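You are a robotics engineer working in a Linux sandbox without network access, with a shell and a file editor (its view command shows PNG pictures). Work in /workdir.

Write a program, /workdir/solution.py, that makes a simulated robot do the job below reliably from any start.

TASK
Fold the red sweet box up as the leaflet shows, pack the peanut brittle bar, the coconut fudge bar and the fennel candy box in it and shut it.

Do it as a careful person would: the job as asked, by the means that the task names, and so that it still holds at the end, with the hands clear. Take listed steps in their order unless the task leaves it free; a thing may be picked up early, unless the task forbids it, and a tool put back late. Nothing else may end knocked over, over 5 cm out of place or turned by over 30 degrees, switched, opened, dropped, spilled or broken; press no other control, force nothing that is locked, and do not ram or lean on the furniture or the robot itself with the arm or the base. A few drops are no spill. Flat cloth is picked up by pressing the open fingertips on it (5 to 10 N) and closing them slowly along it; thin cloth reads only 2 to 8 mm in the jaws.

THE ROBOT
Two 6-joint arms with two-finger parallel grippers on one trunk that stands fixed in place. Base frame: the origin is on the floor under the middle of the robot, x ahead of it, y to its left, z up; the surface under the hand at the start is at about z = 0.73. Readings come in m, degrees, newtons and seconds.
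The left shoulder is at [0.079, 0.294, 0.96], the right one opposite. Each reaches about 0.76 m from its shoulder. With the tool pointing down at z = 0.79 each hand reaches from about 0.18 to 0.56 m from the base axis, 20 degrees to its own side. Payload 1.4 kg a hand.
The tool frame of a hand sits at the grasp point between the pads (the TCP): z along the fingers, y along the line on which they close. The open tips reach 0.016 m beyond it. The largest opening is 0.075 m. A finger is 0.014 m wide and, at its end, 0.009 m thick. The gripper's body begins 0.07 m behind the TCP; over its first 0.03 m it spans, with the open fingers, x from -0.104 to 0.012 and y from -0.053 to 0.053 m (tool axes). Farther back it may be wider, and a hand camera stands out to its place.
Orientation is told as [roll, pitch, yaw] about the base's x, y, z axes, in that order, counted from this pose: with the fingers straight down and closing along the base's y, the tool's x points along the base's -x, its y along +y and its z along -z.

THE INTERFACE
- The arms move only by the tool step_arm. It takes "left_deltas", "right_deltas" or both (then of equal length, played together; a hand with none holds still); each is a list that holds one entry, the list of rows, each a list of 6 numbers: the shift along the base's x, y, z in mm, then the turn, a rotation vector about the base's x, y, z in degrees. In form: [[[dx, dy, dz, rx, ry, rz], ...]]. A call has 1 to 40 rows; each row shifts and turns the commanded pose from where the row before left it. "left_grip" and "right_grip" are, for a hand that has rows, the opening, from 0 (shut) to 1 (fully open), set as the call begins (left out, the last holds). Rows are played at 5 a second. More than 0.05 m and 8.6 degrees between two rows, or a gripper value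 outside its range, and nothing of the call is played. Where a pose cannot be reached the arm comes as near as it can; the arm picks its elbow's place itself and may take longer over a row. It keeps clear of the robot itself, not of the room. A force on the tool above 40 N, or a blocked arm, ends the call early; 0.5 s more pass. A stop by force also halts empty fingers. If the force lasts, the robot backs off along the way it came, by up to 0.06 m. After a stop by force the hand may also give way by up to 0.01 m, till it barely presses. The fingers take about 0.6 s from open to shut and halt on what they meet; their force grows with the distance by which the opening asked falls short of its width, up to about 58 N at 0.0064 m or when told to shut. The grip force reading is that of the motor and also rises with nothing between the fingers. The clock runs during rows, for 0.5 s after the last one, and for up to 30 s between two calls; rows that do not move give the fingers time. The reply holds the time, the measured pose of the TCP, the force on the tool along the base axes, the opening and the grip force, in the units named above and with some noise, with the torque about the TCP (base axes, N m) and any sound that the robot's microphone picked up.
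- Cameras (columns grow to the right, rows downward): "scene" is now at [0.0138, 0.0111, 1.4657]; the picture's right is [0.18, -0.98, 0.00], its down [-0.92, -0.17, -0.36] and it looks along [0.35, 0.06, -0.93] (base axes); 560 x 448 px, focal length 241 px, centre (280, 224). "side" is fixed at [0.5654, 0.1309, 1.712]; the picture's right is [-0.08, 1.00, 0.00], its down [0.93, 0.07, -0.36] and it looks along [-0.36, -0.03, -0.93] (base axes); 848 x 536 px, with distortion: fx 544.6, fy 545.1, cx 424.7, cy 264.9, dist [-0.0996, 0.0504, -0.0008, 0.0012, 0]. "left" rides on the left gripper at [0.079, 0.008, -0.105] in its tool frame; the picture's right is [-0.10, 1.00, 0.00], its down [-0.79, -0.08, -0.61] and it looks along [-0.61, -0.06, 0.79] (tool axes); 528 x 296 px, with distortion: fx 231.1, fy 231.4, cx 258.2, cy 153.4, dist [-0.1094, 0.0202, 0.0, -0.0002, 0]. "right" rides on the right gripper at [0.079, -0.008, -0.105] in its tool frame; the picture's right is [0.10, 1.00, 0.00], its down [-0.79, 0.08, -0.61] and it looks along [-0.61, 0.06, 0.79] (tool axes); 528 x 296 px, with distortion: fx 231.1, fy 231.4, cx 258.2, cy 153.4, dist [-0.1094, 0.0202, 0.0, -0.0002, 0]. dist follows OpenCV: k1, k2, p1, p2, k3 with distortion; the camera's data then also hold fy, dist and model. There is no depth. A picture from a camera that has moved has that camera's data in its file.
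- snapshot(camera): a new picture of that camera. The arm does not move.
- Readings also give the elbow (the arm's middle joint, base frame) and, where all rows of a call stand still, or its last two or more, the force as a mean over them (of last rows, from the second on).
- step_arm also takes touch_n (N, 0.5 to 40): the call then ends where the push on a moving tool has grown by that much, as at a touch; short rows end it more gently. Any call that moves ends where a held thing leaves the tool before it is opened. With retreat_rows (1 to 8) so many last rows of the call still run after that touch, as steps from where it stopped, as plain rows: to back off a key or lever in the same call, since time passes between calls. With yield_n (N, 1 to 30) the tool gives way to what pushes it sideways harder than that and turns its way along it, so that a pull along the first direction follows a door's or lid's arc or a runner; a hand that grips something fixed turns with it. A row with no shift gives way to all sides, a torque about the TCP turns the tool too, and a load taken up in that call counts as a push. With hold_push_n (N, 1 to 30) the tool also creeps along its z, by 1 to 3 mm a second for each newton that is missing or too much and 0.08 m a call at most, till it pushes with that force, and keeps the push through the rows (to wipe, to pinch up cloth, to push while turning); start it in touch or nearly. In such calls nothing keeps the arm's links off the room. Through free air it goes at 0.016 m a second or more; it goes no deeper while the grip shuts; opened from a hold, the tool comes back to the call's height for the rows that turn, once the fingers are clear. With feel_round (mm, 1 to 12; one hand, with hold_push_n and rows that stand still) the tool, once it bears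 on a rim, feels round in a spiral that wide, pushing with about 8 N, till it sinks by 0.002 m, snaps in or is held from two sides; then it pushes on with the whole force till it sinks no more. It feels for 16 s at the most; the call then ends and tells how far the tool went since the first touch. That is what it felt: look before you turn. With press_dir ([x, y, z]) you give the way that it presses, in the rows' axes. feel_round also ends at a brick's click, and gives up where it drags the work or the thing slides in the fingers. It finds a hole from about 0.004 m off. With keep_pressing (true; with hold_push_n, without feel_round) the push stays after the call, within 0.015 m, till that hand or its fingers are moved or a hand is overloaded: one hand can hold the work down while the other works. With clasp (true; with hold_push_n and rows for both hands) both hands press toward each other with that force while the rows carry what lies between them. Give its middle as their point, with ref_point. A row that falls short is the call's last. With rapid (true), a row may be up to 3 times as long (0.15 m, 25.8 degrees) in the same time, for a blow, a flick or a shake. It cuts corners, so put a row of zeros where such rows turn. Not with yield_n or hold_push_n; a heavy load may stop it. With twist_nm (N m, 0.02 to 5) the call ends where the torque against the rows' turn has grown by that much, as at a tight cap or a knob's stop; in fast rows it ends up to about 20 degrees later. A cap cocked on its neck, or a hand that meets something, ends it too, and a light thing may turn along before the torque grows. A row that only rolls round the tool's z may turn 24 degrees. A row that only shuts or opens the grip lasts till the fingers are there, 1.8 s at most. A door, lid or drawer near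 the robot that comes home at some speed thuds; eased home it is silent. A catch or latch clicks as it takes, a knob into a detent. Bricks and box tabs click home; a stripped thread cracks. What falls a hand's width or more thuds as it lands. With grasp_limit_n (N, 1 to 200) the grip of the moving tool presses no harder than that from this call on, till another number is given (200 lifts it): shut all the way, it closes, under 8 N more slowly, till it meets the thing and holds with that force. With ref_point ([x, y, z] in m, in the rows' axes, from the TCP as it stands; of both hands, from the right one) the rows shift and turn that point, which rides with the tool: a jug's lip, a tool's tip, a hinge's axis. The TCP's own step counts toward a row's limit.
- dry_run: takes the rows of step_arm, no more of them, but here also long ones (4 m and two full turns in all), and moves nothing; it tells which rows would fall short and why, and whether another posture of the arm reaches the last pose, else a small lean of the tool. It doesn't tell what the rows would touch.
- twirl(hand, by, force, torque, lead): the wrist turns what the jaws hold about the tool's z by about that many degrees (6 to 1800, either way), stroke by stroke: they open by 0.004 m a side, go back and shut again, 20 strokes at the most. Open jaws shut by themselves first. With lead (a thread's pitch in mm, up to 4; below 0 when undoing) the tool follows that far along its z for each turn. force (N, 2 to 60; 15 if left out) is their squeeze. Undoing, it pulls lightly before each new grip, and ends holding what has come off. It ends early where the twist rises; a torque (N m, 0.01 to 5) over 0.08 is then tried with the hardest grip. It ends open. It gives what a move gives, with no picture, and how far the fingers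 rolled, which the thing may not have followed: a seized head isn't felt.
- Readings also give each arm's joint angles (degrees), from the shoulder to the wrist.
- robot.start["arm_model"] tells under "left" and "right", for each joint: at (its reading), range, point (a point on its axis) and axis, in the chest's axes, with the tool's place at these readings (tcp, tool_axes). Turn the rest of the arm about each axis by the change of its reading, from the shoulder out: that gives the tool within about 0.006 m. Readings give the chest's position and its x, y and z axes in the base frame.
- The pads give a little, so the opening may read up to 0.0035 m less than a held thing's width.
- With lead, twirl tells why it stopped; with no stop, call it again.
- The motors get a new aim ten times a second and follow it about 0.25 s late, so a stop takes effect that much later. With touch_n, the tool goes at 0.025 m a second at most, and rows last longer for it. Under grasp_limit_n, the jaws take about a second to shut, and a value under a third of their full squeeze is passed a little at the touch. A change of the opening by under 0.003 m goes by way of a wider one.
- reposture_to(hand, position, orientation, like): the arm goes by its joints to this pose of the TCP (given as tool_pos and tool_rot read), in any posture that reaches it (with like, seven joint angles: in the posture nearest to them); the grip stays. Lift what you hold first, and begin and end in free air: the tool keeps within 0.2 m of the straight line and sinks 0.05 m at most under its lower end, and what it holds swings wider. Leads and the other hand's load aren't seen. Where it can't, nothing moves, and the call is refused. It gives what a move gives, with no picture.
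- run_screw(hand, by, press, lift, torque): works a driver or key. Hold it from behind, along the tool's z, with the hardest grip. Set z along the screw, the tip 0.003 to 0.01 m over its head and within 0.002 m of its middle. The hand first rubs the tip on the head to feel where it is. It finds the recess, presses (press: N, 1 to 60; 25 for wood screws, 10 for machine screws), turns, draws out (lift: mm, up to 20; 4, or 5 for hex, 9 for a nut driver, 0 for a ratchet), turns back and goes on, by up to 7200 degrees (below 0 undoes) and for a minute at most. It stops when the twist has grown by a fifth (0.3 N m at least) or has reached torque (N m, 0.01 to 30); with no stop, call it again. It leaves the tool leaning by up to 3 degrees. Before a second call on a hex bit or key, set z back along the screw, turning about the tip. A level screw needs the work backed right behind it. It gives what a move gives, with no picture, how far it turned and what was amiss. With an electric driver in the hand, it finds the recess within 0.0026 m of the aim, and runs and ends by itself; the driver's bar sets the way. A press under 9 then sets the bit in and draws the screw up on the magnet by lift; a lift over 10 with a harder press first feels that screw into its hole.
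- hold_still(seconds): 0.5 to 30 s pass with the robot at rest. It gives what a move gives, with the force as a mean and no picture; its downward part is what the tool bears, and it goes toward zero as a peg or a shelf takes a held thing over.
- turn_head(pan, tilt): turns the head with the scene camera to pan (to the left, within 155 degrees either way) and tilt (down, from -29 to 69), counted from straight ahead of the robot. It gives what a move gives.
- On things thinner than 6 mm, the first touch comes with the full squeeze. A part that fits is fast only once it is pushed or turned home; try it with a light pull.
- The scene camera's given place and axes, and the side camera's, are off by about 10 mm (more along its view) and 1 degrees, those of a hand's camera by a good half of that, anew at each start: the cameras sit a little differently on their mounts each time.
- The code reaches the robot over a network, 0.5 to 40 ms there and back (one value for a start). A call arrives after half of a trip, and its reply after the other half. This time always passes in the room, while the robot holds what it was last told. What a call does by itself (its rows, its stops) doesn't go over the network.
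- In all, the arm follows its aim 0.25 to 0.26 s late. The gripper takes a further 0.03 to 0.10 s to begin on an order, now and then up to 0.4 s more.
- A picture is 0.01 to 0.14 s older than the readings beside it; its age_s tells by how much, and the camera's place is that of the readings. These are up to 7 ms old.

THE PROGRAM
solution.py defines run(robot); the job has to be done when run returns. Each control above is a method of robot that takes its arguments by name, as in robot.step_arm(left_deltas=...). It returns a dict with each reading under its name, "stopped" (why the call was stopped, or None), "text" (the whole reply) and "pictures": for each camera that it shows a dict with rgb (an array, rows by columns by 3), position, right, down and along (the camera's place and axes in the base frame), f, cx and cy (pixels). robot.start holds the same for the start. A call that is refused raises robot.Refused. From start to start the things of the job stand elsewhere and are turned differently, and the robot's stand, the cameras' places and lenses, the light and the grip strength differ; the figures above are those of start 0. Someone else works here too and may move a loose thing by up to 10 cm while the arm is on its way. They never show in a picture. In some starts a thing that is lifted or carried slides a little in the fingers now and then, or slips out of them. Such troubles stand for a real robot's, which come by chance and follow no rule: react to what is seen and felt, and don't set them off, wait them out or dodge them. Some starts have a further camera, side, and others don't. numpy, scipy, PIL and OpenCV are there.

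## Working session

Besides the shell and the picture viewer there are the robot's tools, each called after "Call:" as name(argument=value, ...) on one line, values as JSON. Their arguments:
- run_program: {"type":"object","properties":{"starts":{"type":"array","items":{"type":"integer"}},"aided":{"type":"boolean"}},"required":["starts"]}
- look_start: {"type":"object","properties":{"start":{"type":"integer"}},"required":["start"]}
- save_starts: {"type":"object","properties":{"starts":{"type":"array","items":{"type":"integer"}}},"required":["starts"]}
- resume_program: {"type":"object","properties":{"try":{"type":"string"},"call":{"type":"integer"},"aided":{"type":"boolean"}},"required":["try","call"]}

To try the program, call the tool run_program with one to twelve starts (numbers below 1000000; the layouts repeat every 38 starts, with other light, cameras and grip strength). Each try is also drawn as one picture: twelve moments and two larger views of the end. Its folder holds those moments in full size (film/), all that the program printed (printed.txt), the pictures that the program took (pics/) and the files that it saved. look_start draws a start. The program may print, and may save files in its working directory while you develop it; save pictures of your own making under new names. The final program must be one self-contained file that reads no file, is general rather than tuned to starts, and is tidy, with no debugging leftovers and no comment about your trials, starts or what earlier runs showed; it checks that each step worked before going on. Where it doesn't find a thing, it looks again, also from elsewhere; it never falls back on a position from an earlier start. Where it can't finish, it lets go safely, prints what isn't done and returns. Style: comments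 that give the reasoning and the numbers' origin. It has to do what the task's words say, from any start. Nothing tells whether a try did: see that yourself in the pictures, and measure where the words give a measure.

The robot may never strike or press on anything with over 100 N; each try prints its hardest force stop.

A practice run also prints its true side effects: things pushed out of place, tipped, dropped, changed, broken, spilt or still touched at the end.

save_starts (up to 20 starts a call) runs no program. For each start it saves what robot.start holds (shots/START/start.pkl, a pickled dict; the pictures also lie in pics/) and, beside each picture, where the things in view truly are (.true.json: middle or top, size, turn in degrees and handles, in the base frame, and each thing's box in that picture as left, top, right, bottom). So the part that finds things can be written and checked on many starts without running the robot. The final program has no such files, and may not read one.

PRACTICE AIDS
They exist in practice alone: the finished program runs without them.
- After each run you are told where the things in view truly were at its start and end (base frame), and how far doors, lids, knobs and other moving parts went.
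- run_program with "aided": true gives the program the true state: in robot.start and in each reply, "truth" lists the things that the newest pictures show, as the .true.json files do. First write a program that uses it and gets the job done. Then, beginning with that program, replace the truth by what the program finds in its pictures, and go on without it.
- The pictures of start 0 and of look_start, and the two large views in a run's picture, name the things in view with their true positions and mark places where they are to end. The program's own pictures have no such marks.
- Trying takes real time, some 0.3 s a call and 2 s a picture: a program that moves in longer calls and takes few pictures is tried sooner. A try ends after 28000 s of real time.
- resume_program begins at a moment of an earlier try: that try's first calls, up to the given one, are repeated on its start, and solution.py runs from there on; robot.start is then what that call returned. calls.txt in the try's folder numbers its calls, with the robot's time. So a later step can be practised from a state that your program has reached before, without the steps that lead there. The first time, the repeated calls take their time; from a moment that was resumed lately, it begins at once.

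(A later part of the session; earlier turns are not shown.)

```bash
cd /workdir; sed -n 1,270p model.py
```

```text
from core import *
TABLE=.73
def mirror(P): return [(-x,y) for x,y in P][::-1]
def both(P): return P+mirror(P)
def flip(P): return [(x,-y) for x,y in P][::-1]
EAR=[(89.9,62.8),(142,62.8),(145.3,65.5),(145.3,106),(123,119.5),(89.9,122.8)]
# name: parent, point on the crease, direction from the crease to the free end, outline
PANELS={'base':(None,(0,0),(0,0),both([(93.3,-59),(93.3,59)])),
 'front':('base',(0,-59),(0,-1),both([(0,-113.5),(7.4,-116.6),(10.5,-124),(89.9,-123.5),(89.9,-59)])),
 'back':('base',(0,59),(0,1),both([(89.9,59),(89.9,123.8)])),
 'lid':('back',(0,123.8),(0,1),both([(82,123.8),(82,238.5)])),
 'flap':('lid',(0,238.5),(0,1),both([(78.3,238.5),(78.3,279),(75.8,288),(69,294.8),(60,297.3)]))}
for s,n in ((1,'R'),(-1,'L')):
    m=(lambda P:P) if s>0 else mirror
    PANELS.update({'fear'+n:('front',(89.9*s,0),(s,0),m(flip(EAR))),'bear'+n:('back',(89.9*s,0),(s,0),m(EAR)),
     'outer'+n:('base',(93.3*s,0),(s,0),m([(93.3,-60.3),(158.3,-60.3),(158.3,60.3),(93.3,60.3)])),
     'top'+n:('outer'+n,(158.3*s,0),(s,0),m([(158.3,-56),(165.1,-56),(165.1,56),(158.3,56)])),
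     'inner'+n:('top'+n,(165.1*s,0),(s,0),m([(165.1,-56),(228.5,-54),(228.5,54),(165.1,56)])),
     'wing'+n:('lid',(82*s,0),(s,0),m([(82,126.5),(95,129.5),(108,137.5),(124,153.5),(138.5,175),(138.5,212.5),(82,232)]))})
TRUTH={'front':'front wall','back':'back wall','lid':'lid','flap':'tuck flap'}
for n,w in (('R','right'),('L','left')): TRUTH.update({'fear'+n:w+' front ear','bear'+n:w+' back ear','outer'+n:w+' outer wall','top'+n:w+' wall top','inner'+n:w+' inner wall','wing'+n:w+' lid wing'})
def frames(ang):
    """flat blank (mm) -> box frame (mm), for each panel"""
    F={}
    for n,(par,c,d,_) in PANELS.items():
        if par is None: F[n]=(np.zeros(3),np.eye(3)); continue
        r=rot(np.array([d[1],-d[0],0])*ang.get(n,0)*DEG); c=np.array([*c,1.5]); t,R=F[par]; F[n]=(t+R@(c-r@c),R@r)
    return F
def tool(z,y):
    z=np.array(z,float); z/=np.linalg.norm(z); y=np.array(y,float); y-=z*(y@z); y/=np.linalg.norm(y); return np.c_[np.cross(y,z),y,z]
def hand_points(w):
    P=[];L=[]
    for s in (1,-1):
        for z,x0,x1,t in ((16,-5,6,9),(8,-11,6,9),(0,-19,6,9),(-13,-30,6,9),(-26,-41,6,13),(-40,-52,6,19),(-55,-65,6,19)):
            for x in np.linspace(x0,x1,int((x1-x0)/12)+2):
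                for y in (0,t): P.append((x,s*(w/2+y),z)); L.append('finger')
    for z in (-70,-85,-100):
        for x in np.linspace(-104,12,7):
            for y in np.linspace(-53,53,7):
                if z==-70 or abs(y)>52 or x in (-104,12): P.append((x,y,z)); L.append('body')
    for z in (-130,-160,-190):
        for a in np.arange(0,360,30)*DEG: P.append((-45+40*np.cos(a),40*np.sin(a),z)); L.append('body')
    for x in (30,50): P.append((x,0,-120)); L.append('cam')
    a=np.array([-.61,0,.79]); u=np.array([.79,0,.61])
    for i in (-21,21):
        for j in (-21,21):
            for k in (0,-25): P.append(np.array([79,j,-105])+i*u+k*a); L.append('cam')
    return np.array(P,float),np.array(L)
def panel_dist(X,name,F):
    t,R=F[name]; Y=(X-t)@R; V=np.array(PANELS[name][3],float); E=np.roll(V,-1,0)-V
    d=Y[:,None,:2]-V; u=np.clip((d*E).sum(2)/np.maximum((E*E).sum(1),1e-9),0,1); e=np.linalg.norm(d-u[...,None]*E,axis=2).min(1)
    c=E[:,0]*d[...,1]-E[:,1]*d[...,0]; y0=V[:,1]<=Y[:,1,None]; y1=np.roll(y0,-1,1); ins=((y0&~y1&(c>0)).sum(1)-(~y0&y1&(c<0)).sum(1))!=0
    return np.hypot(np.where(ins,0,e),Y[:,2]-1.5)-1.5
def on(panel,ang,tip,z,y,pt=(0,0,16)):
    t,R=frames(ang)[panel]; Rt=R@tool(z,y); return t+R@np.array(tip,float)-Rt@np.array(pt,float),Rt
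def at(P,R,pt=(0,0,16)): return np.array(P,float)-R@np.array(pt,float),R
def turned(pose,c,w):
    r=rot(np.array(w,float)*DEG); c=np.array(c,float); return c+r@(pose[0]-c),r@pose[1]
def shifted(pose,d): return pose[0]+d,pose[1]
def backed(pose,d): return pose[0]-d*pose[1][:,2],pose[1]
sin=lambda a:np.sin(a*DEG)
cos=lambda a:np.cos(a*DEG)
class Dev(Bot):
    """poses in the box frame, mm"""
    def begin(s,start):
        cal=pickle.load(open('/workdir/v/cal18.pkl','rb'))
        for h,a in s.arm.items(): a.cal=cal[start,h]; a.aim=a.pose()
        s.locate()
    def locate(s): s.pb,s.Rb=s.box()
    def W(s,pose): return s.pb+s.Rb@pose[0]*MM,s.Rb@pose[1]
    def B(s,pose): return s.Rb.T@(pose[0]-s.pb)/MM,s.Rb.T@pose[1]
    def aim(s,h): return s.B(s.arm[h].aim)
    def mv(s,h,*poses,grip=None,F=None,pt=(0,0,16),**kw):
        if F is not None: kw['push']=(s.Rb@np.array((0,0,-F) if np.isscalar(F) else F,float),np.array(pt)*MM)
        if grip is not None: kw[h+'_grip']=grip/75
        return s.go(**{h:[s.W(p) for p in poses] or [s.arm[h].aim]},**kw)
    def swing(s,h,pose,grip=None,**kw):
        if grip is not None: kw[h+'_grip']=grip/75
        return s.go(**{h:s.arm[h].swing(*s.W(pose))},step=.05,turn=8.5,**kw)
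    def sh(s,h,tag='',pt=(0,0,16)):
        a=s.arm[h]; p,R=s.B(a.pose()); pa,Ra=s.aim(h); pt=np.array(pt,float); t=s.truth['red sweet box']; pb,Rb=s.box()
        now={k:round(s.truth[n].get('now',0)) for k,n in TRUTH.items() if n in s.truth}; old=getattr(s,'shown',{}); ch={k:v for k,v in now.items() if abs(v-old.get(k,0))>1}; s.shown={**old,**ch}; an=' '.join(f'{k}={v}' for k,v in ch.items())
        print(s.n,f'{s.clock:.0f}s',tag,h[0],np.round(p+R@pt).astype(int),'err',np.round(p+R@pt-pa-Ra@pt).astype(int),np.round(rotvec(R@Ra.T)/DEG).astype(int),'F',np.round(s.Rb.T@a.force).astype(int),f'w{a.width*1000:.1f}/{a.squeeze:.0f}',an,'| box',np.round(s.Rb.T@(np.array(t['centre'])-s.pb)/MM).astype(int),round(rotvec(Rb@s.Rb.T)[2]/DEG,1),t['tilt'])
def guard(f):
    def run(robot):
        try: f(robot)
        except Stop: print('ABORT')
    return run
def pinch(panel,ang,tip,pitch,flip=1,s=(0,1),out=(1,0)):
    z=-(cos(pitch)*np.array([*s,0.])+sin(pitch)*np.array([*out,0.]))
    return on(panel,ang,(*tip,1.5),z,(0,0,flip))
def drag(b,goal,pts,N=7):
    d0=np.arctan2(b.Rb[1,0],b.Rb[0,0])/DEG; p0=b.pb.copy(); g=np.array([*goal[:2],TABLE]); dd=(goal[2]-90-d0+180)%360-180
    def pose(h,t,z):
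        P,R=pts[h]; Rb=rz(d0+dd*t); p,R=at((*P,z),R); return p0+(g-p0)*t+Rb@p*MM,Rb@R
    b.go(**{h:b.arm[h].swing(*pose(h,0,35)) for h in pts},step=.05,turn=8.5,left_grip=0,right_grip=0)
    b.go(**{h:pose(h,0,4) for h in pts},step=.01); b.go(**{h:pose(h,0,3) for h in pts},push=(np.array([0,0,-N]),np.array([0,0,.016])))
    b.go(**{h:[pose(h,t,3) for t in np.linspace(0,1,12)[1:]] for h in pts},step=.015)
    b.go(**{h:pose(h,1,40) for h in pts},push=(np.zeros(3),np.zeros(3)),step=.012); b.locate()
def straddle(b,h,E,n,pitch,sg,T,G=17,N=18,hold=2,gap=4):
    """E: point of the edge, n: outward normal (box frame)"""
    n=np.array([*n,0.]); up=np.array([0,0,1.]); ax=np.cross(n,up)
    R=tool(-up,sg*n); R=R@ry(pitch); lean=lambda t:rot(ax*t*DEG)@R; xo=5*np.sign(-pitch) if pitch else 0
    A=(xo,sg*37.5,16); P=np.array([*E,0.])+n*gap; W=lambda:b.arm[h].width*1000
    b.swing(h,at(P+30*up,lean(-6),A),grip=75); b.mv(h,at(P+8*up,lean(-6),A),at(P+2*up,lean(-6),A),step=.006)
    b.mv(h,at(P,lean(-6),A),F=.5,pt=A); P=P-n*(gap+1)
    b.mv(h,at(P,lean(-6),A),F=np.array([0,0,-.5])-n*.5,pt=A,step=.003)
    b.mv(h,at(P,lean(-2.5),A),F=14,pt=(xo,-sg*10,16))
    b.mv(h,grip=0,grasp_limit_n=9,wait=5); w=W(); b.sh(h,'shut',(xo,sg*w/2,16)); ok=w>55
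    if ok:
        Bp=(xo,-sg*(w/2+9),16); p,Rn=b.B(b.arm[h].pose()); Q=p+Rn@Bp; Q[2]=3
        b.mv(h,*[at(Q+n*t*.1,lean(t),Bp) for t in np.r_[0,np.linspace(4,T,8)]],F=N,pt=Bp,grip=0,grasp_limit_n=G,turn=7); b.sh(h,'tilt',(xo,-sg*(W()/2+9),16)); ok=W()>48
        if hold and ok: b.hold(hold)
    b.mv(h,backed(b.aim(h),8),F=0,grip=75,step=.008); b.mv(h,backed(b.aim(h),20),step=.02); b.swing(h,at(P-20*n+70*up,lean(10),A)); b.sh(h,'free'); b.locate()
    return ok
def ang(b,k): return b.truth[TRUTH[k]]['now']
def carried(b,pose,goal,t):
    """pose in the box frame, with the box t of the way to goal"""
    d0=np.arctan2(b.Rb[1,0],b.Rb[0,0])/DEG; dd=(goal[2]-90-d0+180)%360-180; r=rz(dd*t)
    return b.Rb.T@(np.array([*goal[:2],TABLE])-b.pb)/MM*t+r@pose[0],r@pose[1]
def bdir(b): return (np.arctan2(b.Rb[1,0],b.Rb[0,0])/DEG+90+180)%360-180
def shove(b,h,P,a):
    R=tool((0,0,-1),(-1,0,0)); P=np.array([*P,0.]); c=np.array([0,59,0.]); c=c-(P-c)*150**2/((P-c)@(P-c)); p0=at(P,R)
    b.swing(h,shifted(p0,(0,0,30)),grip=0); b.mv(h,shifted(p0,(0,0,2)),step=.01); b.mv(h,p0,F=.3)
    b.mv(h,*[turned(p0,c,(0,0,t)) for t in np.linspace(0,a,8)[1:]],step=.015); b.mv(h,shifted(b.aim(h),(0,0,30)),F=0,step=.012); b.sh(h,'shoved'); b.locate()
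def slide(b,h,goal,P=(40,0),N=6):
    R=tool((0,0,-1),(-1,0,0)); p0=at((*P,3),R); d=b.Rb.T@(np.array([*goal[:2],TABLE])-b.pb)/MM
    b.swing(h,shifted(p0,(0,0,30)),grip=0); b.mv(h,shifted(p0,(0,0,2)),step=.01); b.mv(h,p0,F=N)
    b.mv(h,shifted(p0,d),step=.012); b.mv(h,shifted(b.aim(h),(0,0,30)),F=0,step=.012); b.sh(h,f'slid {d.round()}'); b.locate()
def scoop(b,h,f,psi,th,edge,sgn,w=50):
    nrm=np.array([0,sgn*sin(psi),-cos(psi)]); off=max(w/2,edge*sin(psi-th)+7) if psi>th+5 else w/2
    p0=shifted(f(psi),nrm*(off-w/2))
    b.swing(h,backed(p0,45),grip=w); b.mv(h,p0,step=.012); b.sh(h,'in')
    b.mv(h,shifted(f(psi),nrm*(off-w/2)*.5),f(psi),grip=0,grasp_limit_n=200,step=.008,wait=2); b.sh(h,'shut')
def setbox(b,goal): b.pb=np.array([*goal[:2],TABLE]); b.Rb=rz(goal[2]-90)
def bend(b,h,f,a0,a1,goal=None,F=5):
    n=int(abs(a1-a0)/5)+1
    b.mv(h,*[carried(b,f(a0+(a1-a0)*t),goal,t) if goal else f(a0+(a1-a0)*t) for t in np.arange(1,n+1)/n],F=F,turn=6,step=.012)
    if goal: setbox(b,goal)
    b.sh(h,f'bent {a1}')
def cage(b,goal,pts):
    R=tool((0,0,-1),(-1,0,0)); P={h:at((*p,0),R) for h,p in pts.items()}
    b.go(**{h:b.arm[h].swing(*b.W(shifted(P[h],(0,0,35)))) for h in P},step=.05,turn=8.5,left_grip=0,right_grip=0)
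    b.go(**{h:b.W(shifted(P[h],(0,0,2))) for h in P},step=.008); b.go(**{h:b.W(P[h]) for h in P},push=(np.array([0,0,-3.]),np.array([0,0,.016])))
    b.go(**{h:[b.W(carried(b,P[h],goal,t)) for t in np.linspace(0,1,12)[1:]] for h in P},step=.012)
    b.go(**{h:b.W(shifted(carried(b,P[h],goal,1),(0,0,40))) for h in P},push=(np.zeros(3),np.zeros(3)),step=.012); b.locate(); print('caged',b.pb*1000,bdir(b))
def radius(b,h,a):
    p,R=b.B(b.arm[h].pose()); r=((p+16*R[:,2])[2]-1.5)/sin(a); print('r',round(r,1)); return r
def unit(v): v=np.array(v,float); return v/np.linalg.norm(v)
HAND={1:'right',-1:'left'}
def hand(s,lean,pitch,yaw=0):
    """body leaning outward (side s) and toward the front; yaw 0: camera to the front, 90: camera outward"""
    return ry(s*lean)@rx(pitch)@rz(s*yaw)@tool((0,0,-1),(-1,0,0))
def holder(b,s,P,R,N=16):
    h=HAND[s]; p=at((*P,3),R); b.swing(h,shifted(p,(0,0,100)),grip=0); b.mv(h,shifted(p,(0,0,4)),step=.02); b.mv(h,p,F=N); b.sh(h,'holds')
EARKEYS={1:[(-20,58,5,25,35),(30,55,10,30,35),(70,42,27,55,32),(110,33,24,90,27),(140,36,22,90,25),(175,36,26,90,25)],
        -1:[(-20,35,0,90,35),(70,35,0,90,32),(140,35,-8,90,20),(175,35,-15,90,20)]}
def earpose(s,e,a,th,r=40):
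    K=np.array(EARKEYS[e],float); l,p,y,z=[np.interp(a,K[:,0],K[:,i]) for i in range(1,5)]; n=np.array([s*sin(a),e*cos(a),0])
    return at(np.array([s*89.9,e*(59+z*cos(th)),z])+r*np.array([s*cos(a),-e*sin(a),0])+n*(1.5+np.hypot(6*sin(a),9*cos(a))),hand(s,l,p,y))
def ear(b,s,e,top=172,F=5,hold=0):
    h=HAND[s]; th=ang(b,'back' if e>0 else 'front'); P=lambda a:earpose(s,e,a,th)
    b.swing(h,shifted(P(-20),(s*40,0,30)),grip=0); b.mv(h,P(-20),step=.015); b.sh(h,'at')
    for a0,a1,f in ((-20,60,1),(60,120,2),(120,150,3),(150,top,F)):
        b.mv(h,*[P(a) for a in np.linspace(a0,a1,int((a1-a0)/12)+2)[1:]],F=np.array([-s*sin(a1),-e*cos(a1),0])*f); b.sh(h,f'ear {a1}')
    if hold: b.hold(hold)
    b.mv(h,*[P(a) for a in np.linspace(top,110,6)[1:]],F=0); q=shifted(P(110),(s*25,0,0)); b.mv(h,q,shifted(q,(s*45,0,25))); b.sh(h,'free'); b.locate()
def scoop2(b,h,f,psi,th,edge,sgn,r0,r1,w=50):
    nrm=np.array([0,sgn*sin(psi),-cos(psi)]); off=max(w/2,edge*sin(psi-th)+7) if psi>th+5 else w/2
    p0=shifted(f(psi,r0),nrm*(off-w/2))
    b.swing(h,backed(p0,45),grip=w); b.mv(h,p0,step=.012); b.sh(h,'in')
    b.mv(h,f(psi,r0),f(psi,r1),grip=18,grasp_limit_n=200,step=.004); b.mv(h,grip=0,wait=2); b.sh(h,'shut')
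def letgo(b,s,up=60):
    h=HAND[s]; b.mv(h,backed(b.aim(h),10),F=0); b.mv(h,shifted(b.aim(h),(0,0,up)))
def park(b,s): b.go(**{HAND[s]:b.arm[HAND[s]].swing(np.array([.3,-.3*s,.9]),DOWN)},step=.05,turn=8.5)
def walls(b,mid=(.39,-.14,-42),goal=(.41,-.11,-2)):
    h='right'
    for k in range(3):
        if ang(b,'front')>18: break
        straddle(b,h,(20,-59-65*cos(ang(b,'front'))),(0,-1),-15,1,48)
    F=lambda a,r:pinch('front',{'front':a},(-35,-59-r),22,-1,(0,-1)); f=lambda a:F(a,r)
    scoop2(b,h,F,45,ang(b,'front'),67,-1,44,40); r=40; bend(b,h,f,45,90); r=radius(b,h,90); bend(b,h,f,90,146); b.hold(12); b.sh(h); bend(b,h,f,146,86,mid,F=0)
    b.mv(h,grip=24,wait=1); b.mv(h,backed(f(86),50)); b.sh(h,'free'); b.locate(); b.mv(h,shifted(b.aim(h),(130,40,20))); b.save()
    holder(b,-1,(-190,-20),hand(-1,5,32,0),10); b.locate()
    for k in range(4):
        if ang(b,'back')>18: break
        straddle(b,h,(117,59+61*cos(ang(b,'back'))),(0,1),-10,-1,48)
    E=lambda a,r:pinch('bearR',{'back':a},(127,59+r),22,-1); e=lambda a:E(a,r)
    scoop2(b,h,E,45,ang(b,'back'),57,1,43,39); r=39; bend(b,h,e,45,80); r=radius(b,h,80); letgo(b,-1,70); park(b,-1)
    bend(b,h,e,80,140,goal); b.hold(12); b.sh(h); bend(b,h,e,140,84,F=0)
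    b.mv(h,grip=24,wait=1); b.mv(h,backed(e(84),50)); b.sh(h,'free'); b.locate()
def sidepinch(s,o,a,r=38,y=0,pit=30):
    n='R' if s>0 else 'L'; t=(a-o)/2; T,R=frames({'outer'+n:o,'top'+n:t,'inner'+n:t})['inner'+n]
    return at(T+R@np.array([s*(165.1+r),y,1.5]),hand(s,90-a,pit,0))
def rollpose(s,x,z,lean,w,y=-15,pit=20):
    """x, z: pad-side tip of the inner finger"""
    R=hand(s,lean,pit,0); return at((s*x,y,z),R,(0,s*w/2,16))
def sidelift(b,s):
    h=HAND[s]; n='R' if s>0 else 'L'; A=lambda:sum(ang(b,k+n) for k in ('outer','top','inner'))
    for k in range(3):
        if A()>12: break
        straddle(b,h,(s*(165+63.4*cos(A())),-15),(s,0),-25,-s,44)
    w=50; off=max(w/2,66*sin(45-A())+7); p0=shifted(sidepinch(s,0,45,46),np.array([s*sin(45),0,-cos(45)])*(off-w/2))
    b.swing(h,backed(p0,45),grip=w); b.mv(h,p0,step=.012); b.sh(h,'in')
    b.mv(h,sidepinch(s,0,45,46),sidepinch(s,0,45,40),grip=18,grasp_limit_n=200,step=.004); b.mv(h,grip=0,wait=2); b.sh(h,'shut')
    def go(o0,a0,o1,a1,F):
        b.mv(h,*[sidepinch(s,o0+(o1-o0)*t,a0+(a1-a0)*t,40) for t in np.linspace(0,1,13)[1:]],F=F,turn=6,step=.012); b.sh(h,f'side {o1} {a1}')
    go(0,45,0,108,3); go(0,108,90,115,(-s*2,0,-1)); b.hold(4); go(90,115,50,100,0)
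    b.mv(h,grip=24,wait=1); b.mv(h,backed(b.aim(h),45)); b.mv(h,shifted(b.aim(h),(s*60,0,0))); b.sh(h,'free'); b.locate()
def roll(b,s,w=44):
    h=HAND[s]; n='R' if s>0 else 'L'; o=ang(b,'outer'+n); a=o+ang(b,'top'+n)+ang(b,'inner'+n)
    def P(o,a,lean,r=40):
        T,R=frames({'outer'+n:o,'top'+n:(a-o)/2,'inner'+n:(a-o)/2})['inner'+n]; q=T+R@np.array([s*(165.1+r),0,0])
        return rollpose(s,s*q[0]+9*cos(lean),q[2]-9*sin(lean),lean,w)
    p=P(o,a,30); b.swing(h,shifted(p,(s*25,0,40)),grip=w); b.mv(h,shifted(p,(s*15,0,0)),p,step=.015); b.sh(h,'at')
    b.mv(h,*[P(o+(88-o)*t,a+(150-a)*t,30) for t in np.linspace(0,1,8)[1:]],F=(-s*1.5,0,-1),step=.012); b.sh(h,'150')
    b.mv(h,*[P(88,a,l) for a,l in ((160,28),(170,26),(180,22),(190,18))],F=2.5,step=.012); b.sh(h,'190')
    b.mv(h,rollpose(s,96-w,45,8,w),rollpose(s,96-w,32,0,w),F=2,step=.008); b.sh(h,'down')
    r=b.mv(h,rollpose(s,84,32,0,12),grip=12,F=0,step=.004); b.sh(h,'12'); r=b.mv(h,grip=0,wait=3); b.sh(h,'shut')
    b.mv(h,grip=30,wait=1); b.mv(h,shifted(b.aim(h),(0,-15,65)),step=.015); b.sh(h,'free'); b.locate()
def natural(h,P):
    v=np.array(P[:2])-(.06,.3 if h=='left' else -.3); t=np.clip((np.linalg.norm(v)-.38)*220,0,40)
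    return rz(np.arctan2(v[1],v[0])/DEG)@ry(-t)@DOWN
def cage(b,goal,pts):
    def Q(h,t,z):
        P=b.W(carried(b,(np.array([*pts[h],z],float),np.eye(3)),goal,t))[0]; R=natural(h,P); return P-.016*R[:,2],R
    b.go(**{h:b.arm[h].swing(*Q(h,0,35)) for h in pts},step=.05,turn=8.5,left_grip=0,right_grip=0)
    b.go(**{h:Q(h,0,3) for h in pts},step=.008); b.go(**{h:Q(h,0,1) for h in pts},push=(np.array([0,0,-3.]),np.array([0,0,.016])))
    b.go(**{h:[Q(h,t,1) for t in np.linspace(0,1,12)[1:]] for h in pts},step=.012)
    b.go(**{h:Q(h,1,40) for h in pts},push=(np.zeros(3),np.zeros(3)),step=.012); b.locate(); print('caged',b.pb*1000,bdir(b))
def resume(robot,run,n,start=3):
    b=Dev(robot,f'/workdir/runs/{run:03d}_start{start}/st/{n}.pkl'); b.take(robot.start)
    for a in b.arm.values(): a.read(robot.start)
    b.locate(); print('resumed',b.pb,round(bdir(b),1)); b.sh('right'); return b
def push(b,h,P,f,s):
    """fingertip at P pushes the flat blank along f (box frame) so that its middle goes s"""
    P=np.array([*P,0.]); f=unit([*f,0]); c=np.array([0,59,0.]); w=np.cross(P-c,f)[2]/150**2; c=c+np.cross((0,0,1),f)/w
    def Q(P,z):
        P=b.pb+b.Rb@(P+(0,0,z))*MM; v=P[:2]-(.06,.3 if h=='left' else -.3); R=rz(np.arctan2(v[1],v[0])/DEG)@DOWN; return P-.016*R[:,2],R
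    b.go(**{h:b.arm[h].swing(*Q(P-6*f,30)),h+'_grip':0},step=.05,turn=8.5); b.go(**{h:Q(P-6*f,2)},step=.01); b.go(**{h:Q(P-6*f,0)},push=(np.array([0,0,-.3]),np.array([0,0,.016])))
    W=[c+rot((0,0,w*t))@(P-c) for t in np.linspace(0,s,8)]
    b.go(**{h:[Q(p,0) for p in W]},step=.012); b.go(**{h:Q(W[-1],35)},push=(np.zeros(3),np.zeros(3)),step=.012); b.sh(h,'pushed'); b.locate(); print(b.pb,bdir(b))
def straddle(b,h,E,n,pitch,sg,T,slope=0,G=17,N=18,hold=2,gap=4,out=True):
    """E: point of the edge, n: normal of the crease (box frame), slope: how the edge is turned from it"""
    n=np.array([*n,0.]); up=np.array([0,0,1.]); ax=np.cross(n,up); xo=5*np.sign(-pitch)
    R=tool(-up,sg*n); R=rz(slope-5*np.sign(xo)*(np.cross(up,R[:,0])@n))@R@ry(pitch); lean=lambda t:rot(ax*t*DEG)@R
    A=(xo,sg*37.5,16); P=np.array([*E,0.])+n*gap; W=lambda:b.arm[h].width*1000
    b.swing(h,at(P+30*up,lean(-6),A),grip=75); b.mv(h,at(P+8*up,lean(-6),A),at(P+2*up,lean(-6),A),step=.006)
    b.mv(h,at(P,lean(-6),A),F=.5,pt=A); P=P-n*(gap+1)
    b.mv(h,at(P,lean(-6),A),F=np.array([0,0,-.5])-n*.5,pt=A,step=.003)
    b.mv(h,at(P,lean(-2.5),A),F=14,pt=(xo,-sg*10,16))
    b.mv(h,grip=0,grasp_limit_n=9,wait=5); w=W(); b.sh(h,'shut',(xo,sg*w/2,16)); ok=w>55
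    if ok:
        Bp=(xo,-sg*(w/2+9),16); p,Rn=b.B(b.arm[h].pose()); Q=p+Rn@Bp; Q[2]=3
        b.mv(h,at(Q,lean(-2.5),Bp),F=N,pt=Bp,grip=0,grasp_limit_n=G)
        b.mv(h,*[at(Q+n*t*.1,lean(t),Bp) for t in np.r_[0,np.linspace(4,T,8)]],F=N,pt=Bp,turn=7); b.sh(h,'tilt',(xo,-sg*(W()/2+9),16)); ok=W()>48
        if hold and ok: b.hold(hold)
    if w>55: b.mv(h,at(Q+n*8+6*up,lean(T),Bp),F=0,grip=75,step=.008); b.mv(h,*[at(Q+n*8+8*up,lean(t),Bp) for t in (T-15,10)],at(Q+n*8+50*up,lean(0),Bp))
    else: b.mv(h,backed(b.aim(h),8),F=0,grip=75,step=.008); b.mv(h,backed(b.aim(h),40),step=.02)
    b.sh(h,'free'); b.locate()
    return ok
def backwall(b,goal=(.41,-.11,-2)):
    h='right'
    for k in range(4):
        if ang(b,'back')>18: break
        straddle(b,h,(117,59+61*cos(ang(b,'back'))),(0,1),-10,-1,48,-5.7)
    E=lambda a,r:pinch('bearR',{'back':a},(127,59+r),22,-1); e=lambda a:E(a,r)
    scoop2(b,h,E,45,ang(b,'back'),57,1,43,39); r=39; bend(b,h,e,45,80); r=radius(b,h,80); letgo(b,-1,70); park(b,-1)
    bend(b,h,e,80,140,goal); b.hold(12); b.sh(h); bend(b,h,e,140,84,F=0)
    b.mv(h,grip=24,wait=1); b.mv(h,backed(e(84),50)); b.sh(h,'free'); b.locate()
```

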